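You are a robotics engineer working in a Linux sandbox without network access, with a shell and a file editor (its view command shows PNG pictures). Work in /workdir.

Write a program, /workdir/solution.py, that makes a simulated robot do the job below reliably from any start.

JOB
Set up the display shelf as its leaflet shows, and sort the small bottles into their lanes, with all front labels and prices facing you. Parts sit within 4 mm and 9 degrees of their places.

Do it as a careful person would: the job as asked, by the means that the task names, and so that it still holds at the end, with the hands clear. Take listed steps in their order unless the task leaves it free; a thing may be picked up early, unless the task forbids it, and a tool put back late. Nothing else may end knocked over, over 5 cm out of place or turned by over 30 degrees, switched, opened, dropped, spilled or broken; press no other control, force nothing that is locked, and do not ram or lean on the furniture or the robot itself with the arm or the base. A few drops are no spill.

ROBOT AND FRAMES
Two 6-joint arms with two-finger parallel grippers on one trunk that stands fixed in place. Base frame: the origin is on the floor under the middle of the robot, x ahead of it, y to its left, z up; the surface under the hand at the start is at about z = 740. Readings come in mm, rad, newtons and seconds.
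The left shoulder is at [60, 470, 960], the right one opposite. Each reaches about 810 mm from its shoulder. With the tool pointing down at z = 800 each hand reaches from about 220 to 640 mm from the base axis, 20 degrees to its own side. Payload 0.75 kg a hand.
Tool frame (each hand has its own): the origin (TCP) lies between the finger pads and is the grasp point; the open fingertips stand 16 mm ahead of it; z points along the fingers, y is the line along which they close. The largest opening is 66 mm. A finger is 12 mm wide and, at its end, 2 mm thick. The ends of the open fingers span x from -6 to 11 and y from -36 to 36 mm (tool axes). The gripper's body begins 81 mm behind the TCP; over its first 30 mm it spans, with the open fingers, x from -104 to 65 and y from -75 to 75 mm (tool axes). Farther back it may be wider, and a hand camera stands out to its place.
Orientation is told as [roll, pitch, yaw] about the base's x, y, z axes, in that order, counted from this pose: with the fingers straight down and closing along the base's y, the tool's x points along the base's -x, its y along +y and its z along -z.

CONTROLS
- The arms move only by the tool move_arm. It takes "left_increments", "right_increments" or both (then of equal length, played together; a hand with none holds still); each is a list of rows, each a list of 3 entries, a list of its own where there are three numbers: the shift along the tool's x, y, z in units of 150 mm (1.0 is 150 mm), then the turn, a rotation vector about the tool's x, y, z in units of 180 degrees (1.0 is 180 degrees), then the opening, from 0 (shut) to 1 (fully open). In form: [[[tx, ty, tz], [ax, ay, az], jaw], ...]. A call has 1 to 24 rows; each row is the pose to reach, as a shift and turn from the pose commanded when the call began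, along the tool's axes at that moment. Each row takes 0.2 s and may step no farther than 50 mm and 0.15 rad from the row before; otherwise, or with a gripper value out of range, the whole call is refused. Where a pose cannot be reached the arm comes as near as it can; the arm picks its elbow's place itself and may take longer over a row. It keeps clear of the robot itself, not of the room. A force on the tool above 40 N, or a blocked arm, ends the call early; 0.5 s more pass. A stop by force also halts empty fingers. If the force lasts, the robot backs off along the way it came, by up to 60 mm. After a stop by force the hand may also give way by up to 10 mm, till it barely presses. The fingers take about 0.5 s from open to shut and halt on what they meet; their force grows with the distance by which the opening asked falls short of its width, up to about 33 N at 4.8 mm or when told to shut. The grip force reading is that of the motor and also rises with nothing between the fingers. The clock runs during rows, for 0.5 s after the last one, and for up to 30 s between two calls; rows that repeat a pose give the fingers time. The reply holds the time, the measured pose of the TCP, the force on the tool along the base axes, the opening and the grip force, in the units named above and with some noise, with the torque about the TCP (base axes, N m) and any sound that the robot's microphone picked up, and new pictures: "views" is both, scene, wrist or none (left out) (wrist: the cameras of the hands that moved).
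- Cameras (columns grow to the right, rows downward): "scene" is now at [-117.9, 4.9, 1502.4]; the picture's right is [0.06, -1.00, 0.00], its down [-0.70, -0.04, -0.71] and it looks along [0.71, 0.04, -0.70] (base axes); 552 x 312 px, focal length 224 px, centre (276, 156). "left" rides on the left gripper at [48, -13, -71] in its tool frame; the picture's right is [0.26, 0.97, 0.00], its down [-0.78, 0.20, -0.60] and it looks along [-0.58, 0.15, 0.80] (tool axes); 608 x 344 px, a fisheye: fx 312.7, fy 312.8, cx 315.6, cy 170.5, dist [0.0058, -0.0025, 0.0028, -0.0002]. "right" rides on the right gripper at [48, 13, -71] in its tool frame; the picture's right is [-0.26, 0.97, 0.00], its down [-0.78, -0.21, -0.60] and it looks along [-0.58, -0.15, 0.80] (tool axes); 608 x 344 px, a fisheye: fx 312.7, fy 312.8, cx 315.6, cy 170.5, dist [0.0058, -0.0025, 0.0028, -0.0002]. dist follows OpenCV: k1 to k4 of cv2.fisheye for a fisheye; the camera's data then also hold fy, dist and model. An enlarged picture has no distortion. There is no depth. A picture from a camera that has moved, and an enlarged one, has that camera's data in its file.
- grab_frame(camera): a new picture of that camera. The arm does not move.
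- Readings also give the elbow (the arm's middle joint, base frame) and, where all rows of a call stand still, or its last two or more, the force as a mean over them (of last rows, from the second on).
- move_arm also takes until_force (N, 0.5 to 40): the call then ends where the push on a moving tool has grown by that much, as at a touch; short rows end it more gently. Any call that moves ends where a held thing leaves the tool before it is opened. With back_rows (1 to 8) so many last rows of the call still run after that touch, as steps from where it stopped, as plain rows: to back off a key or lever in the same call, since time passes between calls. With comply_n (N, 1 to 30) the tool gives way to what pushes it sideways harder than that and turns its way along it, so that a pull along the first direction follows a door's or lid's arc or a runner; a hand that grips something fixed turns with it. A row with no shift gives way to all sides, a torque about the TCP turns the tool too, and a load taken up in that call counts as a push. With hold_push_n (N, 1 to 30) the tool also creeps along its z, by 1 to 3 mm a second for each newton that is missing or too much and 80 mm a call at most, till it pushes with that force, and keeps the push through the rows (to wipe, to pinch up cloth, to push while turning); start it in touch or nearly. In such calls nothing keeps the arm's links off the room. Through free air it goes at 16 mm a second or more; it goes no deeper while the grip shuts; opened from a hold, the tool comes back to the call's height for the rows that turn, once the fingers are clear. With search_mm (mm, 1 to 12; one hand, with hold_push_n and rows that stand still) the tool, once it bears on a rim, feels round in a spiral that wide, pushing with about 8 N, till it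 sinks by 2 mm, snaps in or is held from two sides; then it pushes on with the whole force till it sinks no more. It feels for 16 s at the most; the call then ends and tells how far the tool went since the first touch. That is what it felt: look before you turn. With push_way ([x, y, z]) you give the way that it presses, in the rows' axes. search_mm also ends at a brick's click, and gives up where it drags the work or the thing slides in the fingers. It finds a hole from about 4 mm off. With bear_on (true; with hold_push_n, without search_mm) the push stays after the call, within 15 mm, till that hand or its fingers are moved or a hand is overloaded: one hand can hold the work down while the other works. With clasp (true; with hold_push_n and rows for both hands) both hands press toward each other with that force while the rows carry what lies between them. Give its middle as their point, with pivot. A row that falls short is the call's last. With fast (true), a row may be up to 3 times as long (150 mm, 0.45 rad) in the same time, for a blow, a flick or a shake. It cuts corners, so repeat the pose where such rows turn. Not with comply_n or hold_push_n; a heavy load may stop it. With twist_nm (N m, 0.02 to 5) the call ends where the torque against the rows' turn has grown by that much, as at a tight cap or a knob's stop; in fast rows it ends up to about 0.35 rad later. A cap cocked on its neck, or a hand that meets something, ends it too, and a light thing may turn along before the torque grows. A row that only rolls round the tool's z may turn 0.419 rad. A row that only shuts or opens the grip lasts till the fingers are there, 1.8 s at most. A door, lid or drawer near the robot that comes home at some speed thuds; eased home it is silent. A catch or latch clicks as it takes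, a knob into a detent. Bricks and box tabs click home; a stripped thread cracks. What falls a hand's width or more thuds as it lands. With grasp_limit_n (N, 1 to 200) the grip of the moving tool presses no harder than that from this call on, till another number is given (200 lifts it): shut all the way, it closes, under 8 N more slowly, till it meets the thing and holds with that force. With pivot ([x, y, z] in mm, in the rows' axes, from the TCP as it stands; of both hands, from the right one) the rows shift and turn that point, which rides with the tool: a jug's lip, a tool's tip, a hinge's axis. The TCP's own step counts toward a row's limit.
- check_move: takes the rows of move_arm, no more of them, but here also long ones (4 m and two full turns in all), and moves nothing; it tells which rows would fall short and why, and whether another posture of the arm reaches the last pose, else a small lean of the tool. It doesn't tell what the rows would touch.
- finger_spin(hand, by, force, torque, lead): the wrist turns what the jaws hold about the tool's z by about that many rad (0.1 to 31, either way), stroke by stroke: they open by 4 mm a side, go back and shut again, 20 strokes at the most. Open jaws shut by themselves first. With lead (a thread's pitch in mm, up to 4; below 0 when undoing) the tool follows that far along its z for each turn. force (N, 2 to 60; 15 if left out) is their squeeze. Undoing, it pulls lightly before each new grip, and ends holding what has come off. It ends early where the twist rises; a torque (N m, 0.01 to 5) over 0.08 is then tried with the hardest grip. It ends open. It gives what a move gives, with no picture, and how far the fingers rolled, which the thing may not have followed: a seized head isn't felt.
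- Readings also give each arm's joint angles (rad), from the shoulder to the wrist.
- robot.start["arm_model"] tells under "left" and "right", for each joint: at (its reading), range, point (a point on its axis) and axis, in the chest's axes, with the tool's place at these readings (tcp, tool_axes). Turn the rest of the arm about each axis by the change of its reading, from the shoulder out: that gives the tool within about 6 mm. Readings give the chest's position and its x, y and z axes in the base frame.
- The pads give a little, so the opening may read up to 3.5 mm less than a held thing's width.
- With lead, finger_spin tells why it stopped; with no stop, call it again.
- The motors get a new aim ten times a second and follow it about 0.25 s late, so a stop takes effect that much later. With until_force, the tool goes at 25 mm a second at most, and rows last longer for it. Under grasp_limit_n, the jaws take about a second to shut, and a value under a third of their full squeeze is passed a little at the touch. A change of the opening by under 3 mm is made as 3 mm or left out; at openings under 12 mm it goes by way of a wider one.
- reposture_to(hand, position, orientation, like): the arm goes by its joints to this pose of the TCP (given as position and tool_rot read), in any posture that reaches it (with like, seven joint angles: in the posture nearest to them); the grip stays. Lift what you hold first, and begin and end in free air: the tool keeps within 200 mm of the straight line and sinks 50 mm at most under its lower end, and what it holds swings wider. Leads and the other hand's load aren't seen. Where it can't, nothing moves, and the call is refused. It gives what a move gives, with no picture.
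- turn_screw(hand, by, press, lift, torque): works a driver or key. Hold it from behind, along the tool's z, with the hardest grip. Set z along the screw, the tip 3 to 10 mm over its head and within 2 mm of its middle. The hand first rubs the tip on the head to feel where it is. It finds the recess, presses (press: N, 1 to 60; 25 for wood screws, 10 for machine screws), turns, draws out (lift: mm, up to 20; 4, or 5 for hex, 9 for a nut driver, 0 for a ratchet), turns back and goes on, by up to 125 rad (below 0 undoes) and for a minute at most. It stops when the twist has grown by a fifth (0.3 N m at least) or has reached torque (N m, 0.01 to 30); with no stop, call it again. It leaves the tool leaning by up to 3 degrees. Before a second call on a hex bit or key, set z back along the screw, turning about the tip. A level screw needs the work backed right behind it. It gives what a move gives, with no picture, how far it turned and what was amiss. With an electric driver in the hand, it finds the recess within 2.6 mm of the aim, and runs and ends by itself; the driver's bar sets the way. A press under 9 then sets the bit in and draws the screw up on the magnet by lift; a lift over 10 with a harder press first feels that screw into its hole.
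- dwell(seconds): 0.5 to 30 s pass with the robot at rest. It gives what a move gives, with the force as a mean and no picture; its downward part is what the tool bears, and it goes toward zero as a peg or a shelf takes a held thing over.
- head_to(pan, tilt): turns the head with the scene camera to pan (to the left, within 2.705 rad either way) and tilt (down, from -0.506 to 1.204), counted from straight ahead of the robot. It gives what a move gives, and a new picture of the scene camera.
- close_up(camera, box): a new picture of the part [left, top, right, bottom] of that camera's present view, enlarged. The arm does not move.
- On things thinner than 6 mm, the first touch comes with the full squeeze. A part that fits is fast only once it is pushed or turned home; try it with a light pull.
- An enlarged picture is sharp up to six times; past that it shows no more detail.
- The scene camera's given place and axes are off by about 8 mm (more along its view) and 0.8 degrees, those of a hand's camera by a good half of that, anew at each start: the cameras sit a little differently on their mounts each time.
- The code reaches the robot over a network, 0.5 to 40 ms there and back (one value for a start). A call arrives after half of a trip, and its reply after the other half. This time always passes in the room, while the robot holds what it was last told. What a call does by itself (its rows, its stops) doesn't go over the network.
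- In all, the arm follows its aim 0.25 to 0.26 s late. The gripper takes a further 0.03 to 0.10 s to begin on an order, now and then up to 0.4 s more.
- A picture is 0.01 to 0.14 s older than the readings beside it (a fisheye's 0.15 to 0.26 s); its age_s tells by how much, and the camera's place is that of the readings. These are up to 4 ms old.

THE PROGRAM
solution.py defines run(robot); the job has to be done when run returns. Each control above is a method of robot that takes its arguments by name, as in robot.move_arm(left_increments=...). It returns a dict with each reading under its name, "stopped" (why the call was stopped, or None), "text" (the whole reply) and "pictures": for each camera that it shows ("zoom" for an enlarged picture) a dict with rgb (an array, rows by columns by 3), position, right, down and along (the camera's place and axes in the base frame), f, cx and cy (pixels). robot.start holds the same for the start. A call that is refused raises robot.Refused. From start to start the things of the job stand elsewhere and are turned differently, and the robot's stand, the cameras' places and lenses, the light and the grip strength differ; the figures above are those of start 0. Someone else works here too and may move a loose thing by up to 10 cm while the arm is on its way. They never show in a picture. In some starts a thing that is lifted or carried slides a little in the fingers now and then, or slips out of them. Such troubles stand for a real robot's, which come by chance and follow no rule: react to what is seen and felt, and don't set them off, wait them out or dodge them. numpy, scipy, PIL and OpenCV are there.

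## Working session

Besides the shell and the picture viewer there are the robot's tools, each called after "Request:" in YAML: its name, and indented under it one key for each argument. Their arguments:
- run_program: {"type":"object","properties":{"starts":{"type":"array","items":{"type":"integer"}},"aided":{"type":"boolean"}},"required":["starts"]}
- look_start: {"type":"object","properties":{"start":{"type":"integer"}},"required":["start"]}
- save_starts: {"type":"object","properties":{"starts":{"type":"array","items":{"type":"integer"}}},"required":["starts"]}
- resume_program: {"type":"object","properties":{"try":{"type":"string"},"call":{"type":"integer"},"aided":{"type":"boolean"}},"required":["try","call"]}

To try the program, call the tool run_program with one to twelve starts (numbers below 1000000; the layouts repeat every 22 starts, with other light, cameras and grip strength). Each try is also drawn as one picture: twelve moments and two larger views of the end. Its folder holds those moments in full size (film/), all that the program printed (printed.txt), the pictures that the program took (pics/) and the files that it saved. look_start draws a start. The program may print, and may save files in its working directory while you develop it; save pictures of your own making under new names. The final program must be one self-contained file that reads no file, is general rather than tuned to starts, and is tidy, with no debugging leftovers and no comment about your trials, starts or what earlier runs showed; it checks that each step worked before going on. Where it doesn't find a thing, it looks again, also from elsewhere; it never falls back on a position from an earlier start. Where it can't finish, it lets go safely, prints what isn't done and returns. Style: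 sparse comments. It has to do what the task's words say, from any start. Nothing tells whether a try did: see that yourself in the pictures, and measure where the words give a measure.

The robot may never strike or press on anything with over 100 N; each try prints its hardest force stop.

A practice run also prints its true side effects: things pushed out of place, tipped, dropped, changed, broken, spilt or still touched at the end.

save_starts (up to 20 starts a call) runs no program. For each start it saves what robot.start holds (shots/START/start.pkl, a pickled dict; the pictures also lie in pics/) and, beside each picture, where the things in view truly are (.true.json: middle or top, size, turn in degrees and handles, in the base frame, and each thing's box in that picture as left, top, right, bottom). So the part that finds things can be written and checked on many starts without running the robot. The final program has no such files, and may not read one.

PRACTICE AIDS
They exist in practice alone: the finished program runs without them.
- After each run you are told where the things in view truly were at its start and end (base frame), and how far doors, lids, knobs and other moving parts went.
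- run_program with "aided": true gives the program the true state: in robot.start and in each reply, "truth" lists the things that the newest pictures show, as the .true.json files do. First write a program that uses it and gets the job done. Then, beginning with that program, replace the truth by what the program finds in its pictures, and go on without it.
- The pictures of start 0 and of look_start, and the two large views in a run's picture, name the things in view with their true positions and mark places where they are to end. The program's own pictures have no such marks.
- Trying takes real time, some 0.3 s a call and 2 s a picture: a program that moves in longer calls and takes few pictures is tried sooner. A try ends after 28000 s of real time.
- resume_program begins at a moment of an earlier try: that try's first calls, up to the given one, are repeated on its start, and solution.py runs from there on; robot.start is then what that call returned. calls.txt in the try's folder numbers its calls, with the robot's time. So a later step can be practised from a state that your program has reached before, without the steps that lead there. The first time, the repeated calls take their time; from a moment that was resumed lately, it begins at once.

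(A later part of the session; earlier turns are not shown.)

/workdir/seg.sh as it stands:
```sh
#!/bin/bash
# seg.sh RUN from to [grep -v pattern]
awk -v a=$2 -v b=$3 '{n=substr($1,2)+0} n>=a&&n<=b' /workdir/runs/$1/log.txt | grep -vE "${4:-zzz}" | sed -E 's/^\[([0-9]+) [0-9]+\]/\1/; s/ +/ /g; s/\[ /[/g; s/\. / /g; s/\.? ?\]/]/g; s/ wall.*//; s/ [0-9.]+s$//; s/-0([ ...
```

Request:
run_program:
  starts: [220,223,232,235,237,241]
  aided: true

```text
start 220: the program ran to its end; ended at 1351 s after 1092 calls; force stops 0; side effects: none; picture: runs/023_start220/film.png
truly, at the start (base frame, mm): lane divider middle [298.0, 275.0, 775.0], turned -107.0 degrees; lane divider middle [330.0, 265.0, 775.0], turned -107.0 degrees; lane divider middle [363.0, 255.0, 775.0], turned -107.0 degrees; front guard middle [679.0, 76.0, 768.0], turned -88.0 degrees; toilet cleaner ticket middle [436.0, -294.0, 771.0], turned -96.0 degrees; bathroom cleaner ticket middle [399.0, -193.0, 771.0], turned -96.0 degrees; bleach ticket middle [389.0, -288.0, 771.0], turned -96.0 degrees; floor cleaner ticket middle [447.0, -198.0, 771.0], turned -96.0 degrees; small bleach bottle middle [573.0, 516.0, 837.0], turned 53.0 degrees; small toilet cleaner bottle middle [578.0, 429.0, 829.0], turned -79.0 degrees; small floor cleaner bottle middle [582.0, 340.0, 829.0], turned 85.0 degrees; small bathroom cleaner bottle middle [651.0, 520.0, 829.0], turned -101.0 degrees; small toilet cleaner bottle middle [656.0, 431.0, 829.0], turned 108.0 degrees; small bleach bottle middle [660.0, 344.0, 837.0], turned -157.0 degrees; small bathroom cleaner bottle middle [567.0, -182.0, 829.0], turned 95.0 degrees; small floor cleaner bottle middle [565.0, -270.0, 829.0], turned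 -101.0 degrees
truly, at the end (base frame, mm): lane divider middle [546.0, -13.0, 783.0], turned 0.0 degrees; lane divider middle [546.0, 143.0, 783.0], turned 180.0 degrees; lane divider middle [546.0, 65.0, 783.0], turned -180.0 degrees; front guard middle [458.0, 64.0, 776.0], turned -90.0 degrees; toilet cleaner ticket middle [433.0, 181.0, 779.0], turned -90.0 degrees; bathroom cleaner ticket middle [433.0, 105.0, 779.0], turned -90.0 degrees; bleach ticket middle [433.0, 26.0, 779.0], turned -90.0 degrees; floor cleaner ticket middle [433.0, -51.0, 779.0], turned -90.0 degrees; small bleach bottle middle [594.0, 25.0, 849.0], turned -89.0 degrees; small toilet cleaner bottle middle [592.0, 182.0, 841.0], turned -87.0 degrees; small floor cleaner bottle middle [498.0, -50.0, 842.0], turned -89.0 degrees; small bathroom cleaner bottle middle [594.0, 103.0, 841.0], turned -90.0 degrees; small toilet cleaner bottle middle [544.0, 181.0, 841.0], turned -89.0 degrees; small bleach bottle middle [546.0, 26.0, 849.0], turned -91.0 degrees; small bathroom cleaner bottle middle [498.0, 102.0, 841.0], turned -90.0 degrees; small floor cleaner bottle middle [594.0, -52.0, 842.0], turned -90.0 degrees
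The display is set up.

start 223: the program ran to its end; ended at 1050 s after 784 calls; force stops 0; side effects: none; picture: runs/023_start223/film.png
truly, at the start (base frame, mm): lane divider middle [336.0, 259.0, 775.0], turned -92.0 degrees; lane divider middle [370.0, 258.0, 775.0], turned -92.0 degrees; lane divider middle [404.0, 256.0, 775.0], turned -92.0 degrees; front guard middle [637.0, -8.0, 768.0], turned -93.0 degrees; toilet cleaner ticket middle [349.0, -389.0, 771.0], turned -105.0 degrees; bathroom cleaner ticket middle [328.0, -284.0, 771.0], turned -105.0 degrees; bleach ticket middle [303.0, -377.0, 771.0], turned -105.0 degrees; floor cleaner ticket middle [374.0, -297.0, 771.0], turned -105.0 degrees; small bleach bottle middle [520.0, 421.0, 837.0], turned 53.0 degrees; small toilet cleaner bottle middle [523.0, 335.0, 829.0], turned -79.0 degrees; small floor cleaner bottle middle [527.0, 245.0, 829.0], turned 85.0 degrees; small bathroom cleaner bottle middle [598.0, 425.0, 829.0], turned -101.0 degrees; small toilet cleaner bottle middle [602.0, 336.0, 829.0], turned 108.0 degrees; small bleach bottle middle [605.0, 249.0, 837.0], turned -157.0 degrees; small bathroom cleaner bottle middle [532.0, -282.0, 829.0], turned 96.0 degrees; small floor cleaner bottle middle [532.0, -370.0, 829.0], turned -100.0 degrees
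truly, at the end (base frame, mm): lane divider middle [496.0, -113.0, 783.0], turned 180.0 degrees; lane divider middle [496.0, 43.0, 783.0], turned -180.0 degrees; lane divider middle [496.0, -35.0, 783.0], turned 0.0 degrees; front guard middle [408.0, -35.0, 776.0], turned -90.0 degrees; toilet cleaner ticket middle [383.0, 83.0, 779.0], turned -90.0 degrees; bathroom cleaner ticket middle [383.0, 4.0, 779.0], turned -90.0 degrees; bleach ticket middle [383.0, -73.0, 779.0], turned -90.0 degrees; floor cleaner ticket middle [383.0, -151.0, 779.0], turned -90.0 degrees; small bleach bottle middle [520.0, 421.0, 837.0], turned 53.0 degrees; small toilet cleaner bottle middle [542.0, 83.0, 841.0], turned -88.0 degrees; small floor cleaner bottle middle [528.0, 245.0, 829.0], turned 85.0 degrees; small bathroom cleaner bottle middle [598.0, 425.0, 829.0], turned -101.0 degrees; small toilet cleaner bottle middle [492.0, 81.0, 841.0], turned -91.0 degrees; small bleach bottle middle [605.0, 249.0, 837.0], turned -157.0 degrees; small bathroom cleaner bottle middle [532.0, -282.0, 829.0], turned 96.0 degrees; small floor cleaner bottle middle [532.0, -370.0, 829.0], turned -100.0 degrees
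Stopped: the toilet cleaner does not get in the front of lane 1.
Not done: the toilet cleaner in the front of lane 1, the bathroom cleaner in the back of lane 2, the bathroom cleaner in the middle of lane 2, the bat

start 232: the program ran to its end; ended at 1246 s after 1039 calls; force stops 0; side effects: none; picture: runs/023_start232/film.png
truly, at the start (base frame, mm): lane divider middle [393.0, 374.0, 775.0], turned -90.0 degrees; lane divider middle [427.0, 374.0, 775.0], turned -90.0 degrees; lane divider middle [461.0, 374.0, 775.0], turned -90.0 degrees; front guard middle [682.0, 80.0, 768.0], turned -89.0 degrees; toilet cleaner ticket middle [384.0, -265.0, 771.0], turned -74.0 degrees; bathroom cleaner ticket middle [312.0, -186.0, 771.0], turned -74.0 degrees; bleach ticket middle [338.0, -278.0, 771.0], turned -74.0 degrees; floor cleaner ticket middle [359.0, -173.0, 771.0], turned -74.0 degrees; small bleach bottle middle [571.0, 501.0, 837.0], turned 58.0 degrees; small toilet cleaner bottle middle [583.0, 416.0, 829.0], turned -74.0 degrees; small floor cleaner bottle middle [596.0, 327.0, 829.0], turned 90.0 degrees; small bathroom cleaner bottle middle [648.0, 513.0, 829.0], turned -96.0 degrees; small toilet cleaner bottle middle [661.0, 425.0, 829.0], turned 113.0 degrees; small bleach bottle middle [674.0, 339.0, 837.0], turned -152.0 degrees; small bathroom cleaner bottle middle [585.0, -172.0, 829.0], turned 94.0 degrees; small floor cleaner bottle middle [582.0, -260.0, 829.0], turned -102.0 degrees
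truly, at the end (base frame, mm): lane divider middle [546.0, -13.0, 783.0], turned 0.0 degrees; lane divider middle [546.0, 143.0, 783.0], turned 180.0 degrees; lane divider middle [546.0, 65.0, 783.0], turned 0.0 degrees; front guard middle [458.0, 65.0, 776.0], turned -90.0 degrees; toilet cleaner ticket middle [433.0, 181.0, 779.0], turned -90.0 degrees; bathroom cleaner ticket middle [433.0, 104.0, 779.0], turned -90.0 degrees; bleach ticket middle [433.0, 26.0, 779.0], turned -90.0 degrees; floor cleaner ticket middle [433.0, -51.0, 779.0], turned -90.0 degrees; small bleach bottle middle [592.0, 25.0, 849.0], turned -89.0 degrees; small toilet cleaner bottle middle [593.0, 181.0, 841.0], turned -87.0 degrees; small floor cleaner bottle middle [497.0, -50.0, 842.0], turned -88.0 degrees; small bathroom cleaner bottle middle [593.0, 102.0, 841.0], turned -91.0 degrees; small toilet cleaner bottle middle [497.0, 180.0, 841.0], turned -89.0 degrees; small bleach bottle middle [546.0, 27.0, 849.0], turned -90.0 degrees; small bathroom cleaner bottle middle [499.0, 103.0, 841.0], turned -90.0 degrees; small floor cleaner bottle middle [594.0, -52.0, 842.0], turned -89.0 degrees
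The display is set up.

start 235: the program ran to its end; ended at 1293 s after 1064 calls; force stops 0; side effects: none; picture: runs/023_start235/film.png
truly, at the start (base frame, mm): lane divider middle [379.0, 423.0, 775.0], turned -71.0 degrees; lane divider middle [411.0, 434.0, 775.0], turned -71.0 degrees; lane divider middle [443.0, 445.0, 775.0], turned -71.0 degrees; front guard middle [688.0, 143.0, 768.0], turned -85.0 degrees; toilet cleaner ticket middle [431.0, -232.0, 771.0], turned -99.0 degrees; bathroom cleaner ticket middle [399.0, -130.0, 771.0], turned -99.0 degrees; bleach ticket middle [384.0, -224.0, 771.0], turned -99.0 degrees; floor cleaner ticket middle [446.0, -137.0, 771.0], turned -99.0 degrees; small bleach bottle middle [579.0, 558.0, 837.0], turned 51.0 degrees; small toilet cleaner bottle middle [580.0, 471.0, 829.0], turned -81.0 degrees; small floor cleaner bottle middle [581.0, 382.0, 829.0], turned 83.0 degrees; small bathroom cleaner bottle middle [657.0, 559.0, 829.0], turned -103.0 degrees; small toilet cleaner bottle middle [659.0, 469.0, 829.0], turned 106.0 degrees; small bleach bottle middle [659.0, 383.0, 837.0], turned -159.0 degrees; small bathroom cleaner bottle middle [568.0, -123.0, 829.0], turned 96.0 degrees; small floor cleaner bottle middle [568.0, -210.0, 829.0], turned -100.0 degrees
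truly, at the end (base frame, mm): lane divider middle [544.0, 193.0, 783.0], turned 180.0 degrees; lane divider middle [546.0, 115.0, 783.0], turned 180.0 degrees; lane divider middle [546.0, 37.0, 783.0], turned 0.0 degrees; front guard middle [458.0, 115.0, 776.0], turned -90.0 degrees; toilet cleaner ticket middle [434.0, 232.0, 779.0], turned -90.0 degrees; bathroom cleaner ticket middle [433.0, 154.0, 779.0], turned -90.0 degrees; bleach ticket middle [433.0, 77.0, 779.0], turned -90.0 degrees; floor cleaner ticket middle [433.0, -1.0, 779.0], turned -90.0 degrees; small bleach bottle middle [592.0, 76.0, 849.0], turned -91.0 degrees; small toilet cleaner bottle middle [593.0, 233.0, 841.0], turned -87.0 degrees; small floor cleaner bottle middle [498.0, -1.0, 842.0], turned -89.0 degrees; small bathroom cleaner bottle middle [592.0, 154.0, 841.0], turned -90.0 degrees; small toilet cleaner bottle middle [544.0, 232.0, 841.0], turned -89.0 degrees; small bleach bottle middle [545.0, 75.0, 849.0], turned -91.0 degrees; small bathroom cleaner bottle middle [546.0, 153.0, 841.0], turned -90.0 degrees; small floor cleaner bottle middle [595.0, -1.0, 842.0], turned -90.0 degrees
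The display is set up.

start 237: the program ran to its end; ended at 1398 s after 1157 calls; force stops 0; side effects: none; picture: runs/023_start237/film.png
truly, at the start (base frame, mm): lane divider middle [308.0, 309.0, 775.0], turned -91.0 degrees; lane divider middle [342.0, 309.0, 775.0], turned -91.0 degrees; lane divider middle [376.0, 308.0, 775.0], turned -91.0 degrees; front guard middle [652.0, 22.0, 768.0], turned -87.0 degrees; toilet cleaner ticket middle [410.0, -357.0, 771.0], turned -70.0 degrees; bathroom cleaner ticket middle [332.0, -283.0, 771.0], turned -70.0 degrees; bleach ticket middle [364.0, -374.0, 771.0], turned -70.0 degrees; floor cleaner ticket middle [377.0, -267.0, 771.0], turned -70.0 degrees; small bleach bottle middle [562.0, 457.0, 837.0], turned 44.0 degrees; small toilet cleaner bottle middle [553.0, 370.0, 829.0], turned -88.0 degrees; small floor cleaner bottle middle [545.0, 281.0, 829.0], turned 76.0 degrees; small bathroom cleaner bottle middle [640.0, 449.0, 829.0], turned -110.0 degrees; small toilet cleaner bottle middle [631.0, 360.0, 829.0], turned 99.0 degrees; small bleach bottle middle [622.0, 274.0, 837.0], turned -166.0 degrees; small bathroom cleaner bottle middle [516.0, -222.0, 829.0], turned 96.0 degrees; small floor cleaner bottle middle [516.0, -310.0, 829.0], turned -100.0 degrees
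truly, at the end (base frame, mm): lane divider middle [495.0, 93.0, 783.0], turned -180.0 degrees; lane divider middle [496.0, 15.0, 783.0], turned 0.0 degrees; lane divider middle [496.0, -63.0, 783.0], turned 0.0 degrees; front guard middle [408.0, 15.0, 776.0], turned -90.0 degrees; toilet cleaner ticket middle [383.0, 133.0, 779.0], turned -91.0 degrees; bathroom cleaner ticket middle [383.0, 55.0, 779.0], turned -90.0 degrees; bleach ticket middle [383.0, -23.0, 779.0], turned -90.0 degrees; floor cleaner ticket middle [383.0, -102.0, 779.0], turned -90.0 degrees; small bleach bottle middle [496.0, -25.0, 849.0], turned -89.0 degrees; small toilet cleaner bottle middle [544.0, 132.0, 841.0], turned -87.0 degrees; small floor cleaner bottle middle [447.0, -101.0, 842.0], turned -90.0 degrees; small bathroom cleaner bottle middle [496.0, 53.0, 841.0], turned -90.0 degrees; small toilet cleaner bottle middle [494.0, 130.0, 841.0], turned -89.0 degrees; small bleach bottle middle [446.0, -25.0, 849.0], turned -89.0 degrees; small bathroom cleaner bottle middle [447.0, 53.0, 841.0], turned -90.0 degrees; small floor cleaner bottle middle [544.0, -103.0, 842.0], turned -90.0 degrees
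The display is set up.

start 241: the program ran to its end; ended at 1438 s after 1200 calls; force stops 0; side effects: none; picture: runs/023_start241/film.png
truly, at the start (base frame, mm): lane divider middle [376.0, 331.0, 775.0], turned -96.0 degrees; lane divider middle [410.0, 327.0, 775.0], turned -96.0 degrees; lane divider middle [443.0, 324.0, 775.0], turned -96.0 degrees; front guard middle [635.0, 15.0, 768.0], turned -87.0 degrees; toilet cleaner ticket middle [355.0, -322.0, 771.0], turned -101.0 degrees; bathroom cleaner ticket middle [325.0, -219.0, 771.0], turned -101.0 degrees; bleach ticket middle [307.0, -313.0, 771.0], turned -101.0 degrees; floor cleaner ticket middle [373.0, -228.0, 771.0], turned -101.0 degrees; small bleach bottle middle [547.0, 441.0, 837.0], turned 50.0 degrees; small toilet cleaner bottle middle [547.0, 354.0, 829.0], turned -82.0 degrees; small floor cleaner bottle middle [547.0, 265.0, 829.0], turned 82.0 degrees; small bathroom cleaner bottle middle [625.0, 441.0, 829.0], turned -104.0 degrees; small toilet cleaner bottle middle [626.0, 352.0, 829.0], turned 105.0 degrees; small bleach bottle middle [625.0, 265.0, 837.0], turned -160.0 degrees; small bathroom cleaner bottle middle [526.0, -230.0, 829.0], turned 97.0 degrees; small floor cleaner bottle middle [528.0, -318.0, 829.0], turned -99.0 degrees
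truly, at the end (base frame, mm): lane divider middle [495.0, 93.0, 783.0], turned 180.0 degrees; lane divider middle [496.0, -63.0, 783.0], turned 0.0 degrees; lane divider middle [496.0, 15.0, 783.0], turned 180.0 degrees; front guard middle [408.0, 15.0, 776.0], turned -90.0 degrees; toilet cleaner ticket middle [383.0, 132.0, 779.0], turned -90.0 degrees; bathroom cleaner ticket middle [383.0, 53.0, 779.0], turned -90.0 degrees; bleach ticket middle [384.0, -24.0, 779.0], turned -90.0 degrees; floor cleaner ticket middle [383.0, -101.0, 779.0], turned -90.0 degrees; small bleach bottle middle [544.0, -25.0, 849.0], turned -89.0 degrees; small toilet cleaner bottle middle [543.0, 133.0, 841.0], turned -87.0 degrees; small floor cleaner bottle middle [446.0, -101.0, 842.0], turned -90.0 degrees; small bathroom cleaner bottle middle [494.0, 52.0, 841.0], turned -90.0 degrees; small toilet cleaner bottle middle [495.0, 131.0, 841.0], turned -90.0 degrees; small bleach bottle middle [447.0, -25.0, 849.0], turned -88.0 degrees; small bathroom cleaner bottle middle [448.0, 53.0, 841.0], turned -91.0 degrees; small floor cleaner bottle middle [545.0, -103.0, 842.0], turned -91.0 degrees
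The display is set up.
```

```bash
cd /workdir; ls runs | tail -8; cat sum.sh; cat ev.sh; cat last.sh; ls runs/023_start223 | head -30
```

```text
022_start194
022_start206
023_start220
023_start223
023_start232
023_start235
023_start237
023_start241
#!/bin/bash
cd /workdir; date; rm -rf runs/$1*/pics; for r in runs/$1*; do b=$(basename $r); echo "== $b picks $(grep -c PICK $r/log.txt) puts $(grep -c ' put' $r/log.txt)"; ./ev.sh $b "SEARCH|SLID|PRINT (Tr|St|No)|TEXT|REVIEW|Trace|Error" 200 | sed 's/ shelf \[.*//'; done
#!/bin/bash
# ev.sh RUN [pattern]
grep -E "${2:-SEARCH|PICK|SLID|DONE|PRINT|TEXT|REVIEW|Trace|Error}" /workdir/runs/$1/log.txt | sed -E 's/ +/ /g; s/\[ /[/g; s/\. / /g; s/\.\]/]/g; s/ wall.*//' | cut -c1-${3:-170}
#!/bin/bash
# last.sh RUN from to : like seg.sh, but one line per look (all shares + final error)
/workdir/seg.sh $1 $2 $3 "things|plan" 200 | awk '$2=="fit"{ for(i=4;i<=NF;i++) if($i ~ /^(-?\.[0-9]+|None|0|1\.0)$/){sh=$i;break}; s=s" "substr($3,1,1)sh; n=$1; if(c++<2){e=$0; if(!sub(/.* e \[/,"e [",e)) e=""}; next} {if(s){print n s,e; s="";c=0}; print} END{if(s)print n s,e}' | cut -c1-${4:-120}
calls.txt
film
film.png
log.txt
pics
printed.txt
snap
solution.py
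```

```bash
cd /workdir; cat src/g_job.py
```

```text
# ---------------------------------------------------------------- handling

SLIDE, CREEP = spread(1, 0.1, 7, 0.1, 3, 0.2), spread(0.3, 0.1, 0.7, 0.12, 0.5, 0.15)


def grip_axes(part):
    """A frame between the pads, in a held part's axes: y is across the pads and z is the way that it would slide."""
    down = -part.parent.T[2, :3]
    return inv(part.local) @ pose(*PADS) @ about("y", np.arctan2(down[0], down[2]))


def barely_held(part):
    return apply(inv(part.local), PADS)[2] > (part.shape.high[2] - 1 if part.kind.flat else part.kind.cap[2] + 9)


def seat_under(part):
    approach, play = (SLOT_APPROACH, SLOT_PLAY) if part.kind.flat else (TABLE_APPROACH, BOTTLE_PLAY)
    return Seat(part.parent, part.local, approach, play)


def wander(kind):
    """How a part may be off when it is left standing: a plate within its slot's plane, a bottle on its floor."""
    return spread(0.3, 2, 2, 1.5, 0.7, 0.2) if kind.flat else spread(2, 2, 0.3, 0.5, 0.5, 3)


def foot_of(part):
    half = part.shape.high[1] if part.kind.flat else 0
    return np.array([(0, half, 0), (0, -half, 0)])


def foot_error(part, seat):
    """How far the ends of a part's foot are from their places, in the seat's axes."""
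    return apply(inv(seat.T) @ part.T, foot_of(part)) - foot_of(part)


def hangs_over(part, seat):
    return np.abs(foot_error(part, seat)[:, :2]).max() < 8 and apart(part.T, seat.T)[1] < 12 * DEG


def holding_at(part, seat, offset):
    """The hand's pose that has a held part at an offset from its seat. A plate's free end keeps off the slot's end."""
    hold = inv(part.local)
    return seat.at(offset) @ pose(y=np.clip(hold[1, 3] / 130, -0.8, 0.8)) @ hold


def sits(part, seat, distance, degrees):
    middle = pose(z=part.shape.high[2] / 2)
    off, angle = apart(part.T @ middle, seat.T @ middle)
    return off < distance and angle < degrees * DEG


def pinched(kind, local):
    """A part's pose in the hand, once the fingers have centred it and squared it to their pads."""
    if kind.flat:
        pivot = PADS - local[:3, 0] * apply(inv(local), PADS)[0]
        turn = np.cross(local[:3, 0], (0, np.sign(local[1, 0]), 0))
    else:
        pivot, turn = apply(local, kind.cap), np.cross(local[:3, 2], local[:3, 2] * (1, 0, 1))
    return pose(*pivot * (1, 0, 1), turn=turn) @ pose(*-pivot) @ local


def hover(part, hand):
    """The hand's pose lifted till its fingertips are clear above a part."""
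    tips = apply(hand, finger_shape(0).edges[:, 0])[:, 2].min()
    return pose(z=np.clip(apply(part.T, part.shape.skin)[:, 2].max() + 14 - tips, 25, 70)) @ hand


class Handler:
    """Moves the hands, and picks up and puts down parts."""

    def __init__(self, site):
        self.site, self.arms, self.resting = site, site.arms, set()

    def clear_view(self):
        for arm in self.arms:
            here = arm.hand.T[:2, 3]
            arm.go(pose(*here - 80 * unit(here - arm.shoulder[:2, 3]), 1080) @ DOWN, free=False)
            arm.go(arm.rest, free=False)
            arm.anchor()
            self.resting.add(arm)

    def travel(self, arm, goal, margins=(18, 10, 4)):
        """Moves an empty hand to a pose, with the other arm out of the way."""
        if goal is not arm.rest:
            self.rest(*(other for other in self.arms if other is not arm))
            self.resting.discard(arm)
        relief = Relief(self.site.things())
        for margin in margins:
            path = find_path(arm, arm.hand.T, goal, arm.hand.shape.skin, relief, margin)
            if path:
                for waypoint in legs(arm, path + [goal]):
                    arm.go(waypoint, 1.0 if margin > 15 else 0.5)
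                return
        raise Trouble(f"the {arm.side} hand has no free way")

    def rest(self, *arms):
        for arm in arms:
            if arm not in self.resting:
                self.travel(arm, arm.rest)
                arm.anchor()
                self.resting.add(arm)

    def calibrate(self, arm):
        """Looks at the fingers and the shelf from several postures, which shows the arm's and its camera's errors."""
        site, side = self.site, np.sign(arm.shoulder[1, 3])
        views = [(-70, 110, 190, 0, -5), (-10, 170, 160, -70, 0), (-60, 40, 150, 25, 0), (-70, 120, 110, -40, 25),
                 (-40, 130, 130, -20, -15), (-90, 150, 170, -30, 10), (-50, 90, 210, 10, 0)]
        seen = 0
        for x, y, z, spin, tilt in views:
            goal = site.fixtures["shelf"].T @ pose(x, side * y, z) @ about("z", side * spin * DEG)
            goal = goal @ about("y", -tilt * DEG) @ DOWN
            for _ in range(8):
                if arm.solve(goal[None])[1][0] < 0.12:
                    away = unit(goal[:3, 3] - arm.shoulder[:3, 3])
                    goal[:3, :3] = pose(turn=np.cross(away, (0, 0, 0.12)))[:3, :3] @ goal[:3, :3]
                    goal[:2, 3] -= 12 * away[:2]
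            margin = 25 if seen else 45
            goals = raised(goal, range(0, 100, 10))
            free = Relief(site.things()).admits(arm, goals, arm.hand.shape.skin, margin)
            if not free.any():
                continue
            self.travel(arm, goals[free.argmax()], (margin, margin - 8))
            shot = site.hand_shot(arm)
            fingers = fit(shot, [arm.hand], lambda: [(arm.hand.shape, arm.hand.T)], 0.5) or 0
            seen += (site.fit(shot, site.landmarks(), 0.6) or 0) >= 0.6 and fingers >= 0.5
            if seen == 4:
                return
        if seen < 2:
            raise Trouble(f"the {arm.side} hand's camera does not find the shelf")

    def settle(self, arm, goal, points, tolerance, tries=5):
        """Corrects the hand till these points of it are where the goal has them; height counts less."""
        for _ in range(tries):
            off = norm((apply(goal, points) - apply(arm.hand.T, points)) * (1, 1, 0.45), axis=-1).max()
            if off < tolerance and apart(goal, arm.hand.T)[1] < 1.5 * DEG:
                break
            arm.go(goal, 0.35)

    def misses(self, arm, part, *leeway):
        """Looks at a part with the head's and the hand's camera; tells whether it is missing where it should show."""
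        site = self.site
        return site.spot([site.scene_shot(part), site.hand_look(arm)], part, *leeway) is False

    def advance(self, hop):
        if hop.arm.held is None:
            self.pick(hop.arm, hop.part, hop.grasp)
        elif hangs_over(hop.part, hop.seat) or self.carry(hop.arm, hop.seat):
            self.put(hop.arm, hop.seat)

    def pick(self, arm, part, grasp):
        site, kind, planned = self.site, part.kind, part.T
        arm.picks.append(part.T @ grasp)
        arm.opening = approach_opening(kind, grasp)
        self.travel(arm, hover(part, part.T @ grasp))
        part.loosen(spread(0.5, 0.5, 0.1, 0.1, 0.1, 0.3))
        if self.misses(arm, part, spread(3, 3, 0.1, 0.1, 0.1, 4)):
            site.parts.remove(part)
            raise Trouble(f"the {part.name} is not where it was")
        if apart(part.T, planned)[0] > 8 or apart(part.T, planned)[1] > 10 * DEG:
            return
        self.settle(arm, hover(part, part.T @ grasp), (0, 0, 10), 3.0)
        self.settle(arm, part.T @ grasp, (0, 0, 10), 1.5)
        if not arm.squeeze(kind):
            self.back_off(arm, part)
            site.parts.remove(part)
            raise Trouble(f"the fingers missed the {part.name}")
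        arm.held, part.origin = part, seat_under(part)
        part.reset(pinched(kind, inv(arm.hand.T) @ part.T), np.zeros(6), arm.hand)
        part.loosen(spread(1, 0.6, 1, 0.7, 1.5, 0.4 if kind.flat else 1.5), inv(part.local))
        arm.go(pose(z=30) @ arm.hand.T, 0.25, free=False)
        self.look_at_held(arm)
        if barely_held(part):
            self.put(arm, part.origin)

    def look_at_held(self, arm):
        part = arm.held
        part.loosen(CREEP * (1 if part.kind.flat else 2), grip_axes(part))
        if arm.width < arm.opening + 0.8 or self.misses(arm, part, SLIDE, grip_axes(part), 0.3):
            raise Trouble(f"the {part.name} is not seen in the fingers")

    def carry(self, arm, seat):
        """Brings a held part over a seat; tells whether it stayed as it was in the fingers."""
        part, held = arm.held, arm.held.local
        for margin in (18, 12, 8):
            path = carry_path(arm, part.kind, arm.hand.T, inv(held), seat, Relief(self.site.things(part)), margin)
            for waypoint in legs(arm, path or []):
                arm.go(waypoint, 0.7 if margin > 10 else 0.4)
                self.look_at_held(arm)
                if apart(held, part.local)[0] > 6 or apart(held, part.local)[1] > 8 * DEG:
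                    return False
            if path:
                return True
        raise Trouble(f"there is no free way for the {part.name}")

    def put(self, arm, seat):
        """Lines a held part up and lowers it. A plate that does not go in is tried a little along its slot."""
        part = arm.held
        allowed = np.array((3.5, 7, 3.5) if part.kind.flat else (1.8, 1.8, 4.5) if seat.holder else (9, 9, 4.5))
        way_in = seat.approach[1:][-2 if hangs_over(part, seat) else 0:]
        for attempt, along in enumerate((0, 1.5, -1.5, 3, -3)):
            shift = np.abs(seat.local[:3, 1]) * along * part.kind.flat
            for offset in seat.approach[-2:] if attempt else way_in:
                self.line_up(arm, seat, shift + offset, 2.0)
                self.look_at_held(arm)
                self.line_up(arm, seat, shift + offset, 1.0 if offset is seat.approach[-1] else 2.0)
            if (self.lower(arm, seat, shift) < allowed + 0.4 * attempt).all():
                return self.release(arm, seat)
            arm.go(pose(z=seat.approach[-2][2] - foot_error(part, seat)[:, 2].min()) @ arm.hand.T, 0.25, free=False)
            part.loosen(spread(0.7, 0.1, 2, 0.3, 2.5, 0.2), grip_axes(part))
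            self.look_at_held(arm)
        raise Trouble(f"the {part.name} does not go into its place")

    def line_up(self, arm, seat, offset, tolerance):
        part = arm.held
        self.settle(arm, holding_at(part, seat, offset), apply(part.local, foot_of(part)), tolerance, 7)

    def lower(self, arm, seat, shift):
        """Lowers a held part in stages till it holds the hand back; gives how far it then is off its seat."""
        part, left, aim = arm.held, seat.approach[-1][2], 0
        for _ in range(7):
            aim = max(left - 12, aim - 4 if aim < 0 else -4)
            goal = holding_at(part, seat, shift + (0, 0, aim))
            arm.go(goal, 0.15, free=False)
            lag = (arm.hand.T - goal)[2, 3]
            if aim > 10:
                self.look_at_held(arm)
            left = foot_error(part, seat)[:, 2].mean()
            if lag > 10.5 or (lag > 3 and left < (2 if part.kind.flat else 4.5)):
                break
        self.look_at_held(arm)
        error = foot_error(part, seat)
        return np.r_[np.abs(error[:, :2]).max(0), max(left, *error[:, 2])]

    def release(self, arm, seat):
        part, arm.held = arm.held, None
        base = np.eye(4) if seat.holder is None else seat.holder.T
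        part.reset(inv(base) @ part.T, spread(1.5, 1.5, 1.5, 2, 2, 2), seat.holder)
        part.pin(seat.holder, seat.local, seat.play)
        if seat.holder is self.site.fixtures["shelf"]:
            self.site.shelved.add(part.kind)
        arm.go(arm.hand.T, free=False)
        self.back_off(arm, part)
        if self.misses(arm, part, wander(part.kind)):
            self.site.parts.remove(part)
            raise Trouble(f"the {part.name} did not stay where it was put")

    def back_off(self, arm, part):
        arm.grip(max(approach_opening(part.kind), min(arm.width + 8, FULL_OPENING)))
        arm.go(hover(part, arm.hand.T), 0.35)

    def let_go(self, arm):
        part, arm.held = arm.held, None
        part.reset(part.T, UPRIGHT)
        self.back_off(arm, part)


def legs(arm, path):
    return [waypoint for last, waypoint in zip([arm.hand.T] + path, path) if not np.allclose(last, waypoint, atol=1e-3)]


# ---------------------------------------------------------------- the job

def both_ways(kind, seats):
    return [seat.turned(angle) for seat in seats for angle in (0, np.pi)[:1 + kind.reversible]]


def cheapest(hops):
    return min(filter(None, hops), key=lambda hop: hop.cost, default=None)


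@dataclass(eq=False)
class Step:
    kind: Kind
    seat: Seat
    place: str
    part: Part = None

    def met_by(self, part, distance, degrees):
        return any(sits(part, seat, distance, degrees) for seat in both_ways(self.kind, [self.seat]))


class Job:
    def __init__(self, robot):
        self.site = Site(robot)
        self.arms, self.handler, self.steps, self.fallen = self.site.arms, Handler(self.site), [], None

    def run(self):
        self.handler.clear_view()
        complete = self.site.search(self.site.overview())
        if "shelf" not in self.site.fixtures or self.site.order is None:
            complete = self.look_around()
        if "shelf" not in self.site.fixtures or self.site.order is None:
            raise Trouble("the shelf or its leaflet is not to be found")
        for arm in self.arms:
            self.handler.calibrate(arm)
        if not complete:
            self.look_around()
        self.steps = self.leaflet_steps()
        for _ in range(2 * len(self.steps)):
            if self.pending():
                self.do(self.pending()[0])
                if not self.pending():
                    self.review()

    def pending(self):
        return [step for step in self.steps if not step.part]

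    def leaflet_steps(self):
        """Within each of the leaflet's steps the place farthest from the stock comes first."""
        site, shelf = self.site, self.site.fixtures["shelf"]
        dividers = [Step(DIVIDER, site.slots(DIVIDER)[lane], f"right of lane {lane + 1}") for lane in range(3)]
        guard = [Step(GUARD, site.slots(GUARD)[0], "in its slot")]
        tickets, bottles = [], []
        for lane, k in enumerate(site.order):
            tickets.append(Step(TICKETS[k], site.slots(TICKETS[k])[lane], f"at lane {lane + 1}"))
            for x, row in zip(BOTTLE_XS, ("back", "middle", "front")):
                seat = Seat(shelf, pose(x, LANES[lane], DECK) @ pose(*BOTTLES[k].origin), LANE_APPROACH, BOTTLE_PLAY)
                bottles.append(Step(BOTTLES[k], seat, f"in the {row} of lane {lane + 1}"))
        for group, name in ((dividers, "divider stand"), (tickets, "ticket stand")):
            group.sort(key=lambda step: -apart(step.seat.T, site.fixtures.get(name, shelf).T)[0])
        return dividers + guard + tickets + bottles

    def relays(self, part):
        """Free seats where a part can be set down for a new grip: slots for plates, bare table for bottles."""
        site = self.site
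        if part.kind.flat:
            aim = self.pending()[0].seat
            return both_ways(part.kind, [seat for seat in site.slots(part.kind)
                                         if site.is_free(seat.T, part) and apart(seat.T, aim.T)[0] > 15])
        places = np.array([pose(*place) for place in site.bare]).reshape(-1, 4, 4)
        places = places[Relief(site.things(part)).clears(places, np.array([(0, 0, 61)]), 60)]
        chosen = {norm(places[:, :2, 3] - (290, y), axis=1).argmin() for y in (-160, 0, 160) if len(places)}
        places = [places[k] @ turn for k in chosen for turn in turns_on(0, range(0, 360, 30))]
        places += [part.origin.T] if isinstance(part.parent, Hand) else []
        return [Seat(None, place, TABLE_APPROACH, BOTTLE_PLAY) for place in places]

    def plan(self, part, goals=None, without=None):
        """The next hop toward the goals or, without goals, onto any relay seat."""
        relays, relief = self.relays(part), Relief(self.site.things(part, without))
        if goals is None:
            goals, relays = relays, []
        return plan_hop(self.arms, part, goals, relays, relief, self.site.camera.T[:3, 3]) if goals else None

    def choose(self, parts, goals):
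        """The cheapest hop for one of these parts; if all are hemmed in, one that takes a neighbour away."""
        hop = cheapest(self.plan(part, goals) for part in parts)
        if hop or self.carrier():
            return hop
        pairs = [(part, other) for part in parts for other in self.loose() if 0 < apart(part.T, other.T)[0] < 140]
        pairs = [(part, other) for part, other in pairs if self.plan(part, goals, other)] or pairs
        return cheapest(self.plan(other) for _, other in pairs)

    def loose(self):
        return [part for part in self.site.parts if all(part is not step.part for step in self.steps)]

    def carrier(self):
        return next((arm for arm in self.arms if arm.held), None)

    def do(self, step):
        """Works on a step through its troubles; after every second one the part is gripped anew."""
        for arm in self.arms:
            arm.picks.clear()
        for attempt in range(8):
            try:
                if attempt:
                    self.recover()
                if attempt % 2 == 0:
                    self.set_aside()
                return self.bring(step)
            except Trouble as trouble:
                print(f"Trouble: {trouble}.")
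        raise Trouble(f"the {step.kind.name} does not get {step.place}")

    def bring(self, step):
        """Plans and makes one move after another till a part sits in the step's place."""
        for moves in range(16):
            arm, allowed = self.carrier(), 3.5 if step.kind.flat else min(2.1 + 0.1 * moves, 3.2)
            parts = [arm.held] if arm else [part for part in self.loose() if part.kind is step.kind]
            step.part = next((part for part in parts if not arm and step.met_by(part, allowed, 6)), None)
            if step.part:
                return
            parts = [part for part in parts if step.met_by(part, 30, 360)] or parts
            hop = self.choose(parts, both_ways(step.kind, [step.seat]))
            if not hop:
                break
            self.handler.advance(hop)
        raise Trouble(f"no {step.kind.name} can be brought {step.place}")

    def set_aside(self):
        """Puts what a hand holds on a relay seat."""
        for _ in range(4):
            hop = self.carrier() and self.plan(self.carrier().held)
            if hop:
                self.handler.advance(hop)

    def recover(self):
        """Feels whether a held part is still there; with empty hands, checks everything."""
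        arm = self.carrier()
        if arm:
            part = arm.held
            if arm.squeeze(part.kind):
                return part.loosen(SLIDE, grip_axes(part))
            self.fallen = part.kind
            try:
                self.handler.let_go(arm)
                self.handler.rest(arm)
            finally:
                self.site.parts.remove(part)
        self.review()
        if self.fallen and self.site.lacks(self.fallen):
            raise Trouble(f"the {self.fallen.name} fell and is not found standing")
        self.fallen = None

    def review(self):
        """Checks every part with the arms out of the way, and searches for those that are gone."""
        site = self.site
        self.handler.rest(*self.arms)
        waiting = list(site.parts)
        while waiting:
            group = [part for part in waiting if apart(part.T, waiting[0].T)[0] < 220]
            shot = site.scene_shot(*group)
            for part in group:
                waiting.remove(part)
                if site.spot([shot], part, wander(part.kind)) is False:
                    site.parts.remove(part)
        for step in self.steps:
            if step.part not in site.parts or not step.met_by(step.part, 5 if step.kind.flat else 3.3, 7.5):
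                step.part = None
        if any(map(site.lacks, STOCK)):
            self.look_around()

    def look_around(self):
        """Searches with the head's camera, and then with the hands' cameras from above."""
        site = self.site
        self.handler.rest(*self.arms)
        if site.search(site.overview()):
            return True
        for arm, (x, y, spin) in itertools.product(self.arms, ((480, 420, 0), (440, 200, -40), (280, 300, 0))):
            side = np.sign(arm.shoulder[1, 3])
            self.handler.travel(arm, pose(x, side * y, 1040) @ about("z", side * spin * DEG) @ about("y", 0.1) @ DOWN)
            if site.search(site.hand_look(arm)):
                return True
        return False

    def leave(self):
        """Sets down what a hand still holds, as low as it can, and clears the hands."""
        for arm in self.arms:
            if arm.held:
                part = arm.held
                lower = raised(arm.hand.T, range(0, -300, -3))
                points = np.vstack([arm.hand.shape.skin, apply(part.local, part.shape.skin)])
                free = Relief(self.site.things(part)).admits(arm, lower, points, 0)
                arm.go(lower[max(free.argmin() - 1, 0)], 0.3, free=False)
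                self.handler.let_go(arm)
        self.handler.rest(*self.arms)


def run(robot):
    job = Job(robot)
    for stage in (job.run, job.set_aside, job.leave):
        try:
            stage()
        except (Trouble, robot.Refused, np.linalg.LinAlgError) as trouble:
            print(f"Stopped: {trouble}.")
    undone = [f"the {step.kind.name} {step.place}" for step in job.pending()] if job.steps else ["the whole job"]
    print(f"Not done: {', '.join(undone)}." if undone else "The display is set up.")
```

```bash
cd /workdir; cat runs/023_start223/printed.txt | tail -20 | cut -c1-200; ./ev.sh 023_start223 | tail -50
```

```text
Stopped: the toilet cleaner does not get in the front of lane 1.
Not done: the toilet cleaner in the front of lane 1, the bathroom cleaner in the back of lane 2, the bathroom cleaner in the middle of lane 2, the bat
[593 758] REVIEW 0.9/0 0.6/0 1.0/0 0.1/1 0.5/0 0.3/1 0.6/0 0.8/0 0.6/0 2.1/3 None None None None None None None None None None shelf [416.5 -30.1 740.1 -0 -0 0.3]
[593 758] PRINT Trouble: no toilet cleaner can be brought in the front of lane 1.
[609 763] SEARCH 10603 False 7 {'toilet cleaner'} [0 1 2 3]
[611 771] SEARCH 611 False 7 {'toilet cleaner'} [0 1 2 3]
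[613 778] SEARCH 613 False 7 {'toilet cleaner'} [0 1 2 3]
[615 784] SEARCH 615 False 7 {'toilet cleaner'} [0 1 2 3]
[619 793] SEARCH 619 False 7 {'toilet cleaner'} [0 1 2 3]
[621 798] SEARCH 621 False 7 {'toilet cleaner'} [0 1 2 3]
[623 804] SEARCH 623 False 7 {'toilet cleaner'} [0 1 2 3]
[623 804] REVIEW 1.0/0 0.6/0 1.1/0 0.1/1 0.5/0 0.2/1 0.7/0 0.8/0 0.6/0 2.2/3 None None None None None None None None None None shelf [416.5 -30.1 740.1 -0 -0 0.3]
[623 804] PRINT Trouble: no toilet cleaner can be brought in the front of lane 1.
[639 810] SEARCH 10633 False 7 {'toilet cleaner'} [0 1 2 3]
[641 818] SEARCH 641 False 7 {'toilet cleaner'} [0 1 2 3]
[643 823] SEARCH 643 False 7 {'toilet cleaner'} [0 1 2 3]
[645 829] SEARCH 645 False 7 {'toilet cleaner'} [0 1 2 3]
[649 839] SEARCH 649 False 7 {'toilet cleaner'} [0 1 2 3]
[651 844] SEARCH 651 False 7 {'toilet cleaner'} [0 1 2 3]
[653 850] SEARCH 653 False 7 {'toilet cleaner'} [0 1 2 3]
[653 850] REVIEW 1.0/0 0.6/0 1.1/0 0.1/1 0.5/0 0.2/1 0.7/0 0.8/0 0.6/0 2.2/3 None None None None None None None None None None shelf [416.5 -30.1 740.1 -0 -0 0.3]
[653 850] PRINT Trouble: no toilet cleaner can be brought in the front of lane 1.
[669 856] SEARCH 10663 False 7 {'toilet cleaner'} [0 1 2 3]
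[671 864] SEARCH 671 False 7 {'toilet cleaner'} [0 1 2 3]
[673 870] SEARCH 673 False 7 {'toilet cleaner'} [0 1 2 3]
[675 875] SEARCH 675 False 7 {'toilet cleaner'} [0 1 2 3]
[679 884] SEARCH 679 False 7 {'toilet cleaner'} [0 1 2 3]
[681 889] SEARCH 681 True 7 set() [0 1 2 3]
[681 889] REVIEW 1.1/0 0.6/0 1.1/0 0.2/1 0.5/0 0.3/1 0.7/0 0.9/0 0.6/0 2.2/3 None None None None None None None None None None shelf [416.6 -30.2 740.1 -0 -0 0.3]
[681 889] PICK left toilet cleaner [282 40 740 -0 -0 177] tool z [-0.06, 0.25, -0.97] x [0.21, -0.94, -0.26] at [0 7 148] room 0.14
[688 906] PRINT Trouble: the toilet cleaner is not where it was.
[705 915] SEARCH 10699 False 7 {'toilet cleaner'} [0 1 2 3]
[707 923] SEARCH 707 False 7 {'toilet cleaner'} [0 1 2 3]
[709 928] SEARCH 709 False 7 {'toilet cleaner'} [0 1 2 3]
[711 934] SEARCH 711 False 7 {'toilet cleaner'} [0 1 2 3]
[715 943] SEARCH 715 False 7 {'toilet cleaner'} [0 1 2 3]
[717 948] SEARCH 717 False 7 {'toilet cleaner'} [0 1 2 3]
[719 955] SEARCH 719 False 7 {'toilet cleaner'} [0 1 2 3]
[719 955] REVIEW 1.1/0 0.7/0 1.1/1 0.2/1 0.5/0 0.2/1 0.7/0 0.9/0 0.6/0 2.2/3 None None None None None None None None None None shelf [416.6 -30.2 740.1 -0 -0 0.3]
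[719 955] PRINT Trouble: no toilet cleaner can be brought in the front of lane 1.
[735 961] SEARCH 10729 False 7 {'toilet cleaner'} [0 1 2 3]
[737 968] SEARCH 737 False 7 {'toilet cleaner'} [0 1 2 3]
[739 975] SEARCH 739 False 7 {'toilet cleaner'} [0 1 2 3]
[741 980] SEARCH 741 False 7 {'toilet cleaner'} [0 1 2 3]
[745 990] SEARCH 745 True 7 set() [0 1 2 3]
[745 990] REVIEW 1.2/0 0.7/0 1.1/1 0.3/1 0.5/0 0.3/1 0.7/0 0.9/0 0.6/0 2.2/4 None None None None None None None None None None shelf [416.7 -30.3 740.1 -0 -0 0.3]
[745 990] PICK right bathroom cleaner [620 -453 744 -0 0 7] tool z [0.24, 0.1, -0.97] x [-0.89, -0.37, -0.26] at [2 0 166] room 0.31
[776 1032] DONE bathroom cleaner [0.7 -1.8 -0.1 -0 0.1 -0.5]
[776 1032] PICK right toilet cleaner [662 -462 740 0 -0 -143] tool z [0.32, -0.13, -0.94] x [0.87, -0.36, 0.34] at [3 4 145] room 0.26
[781 1041] PRINT Trouble: the toilet cleaner is not where it was.
[781 1041] PRINT Stopped: the toilet cleaner does not get in the front of lane 1.
[784 1050] PRINT Not done: the toilet cleaner in the front of lane 1, the bathroom cleaner in the back of lane 2, the bathroom cleaner in the middle of lane 2, the bathro
```

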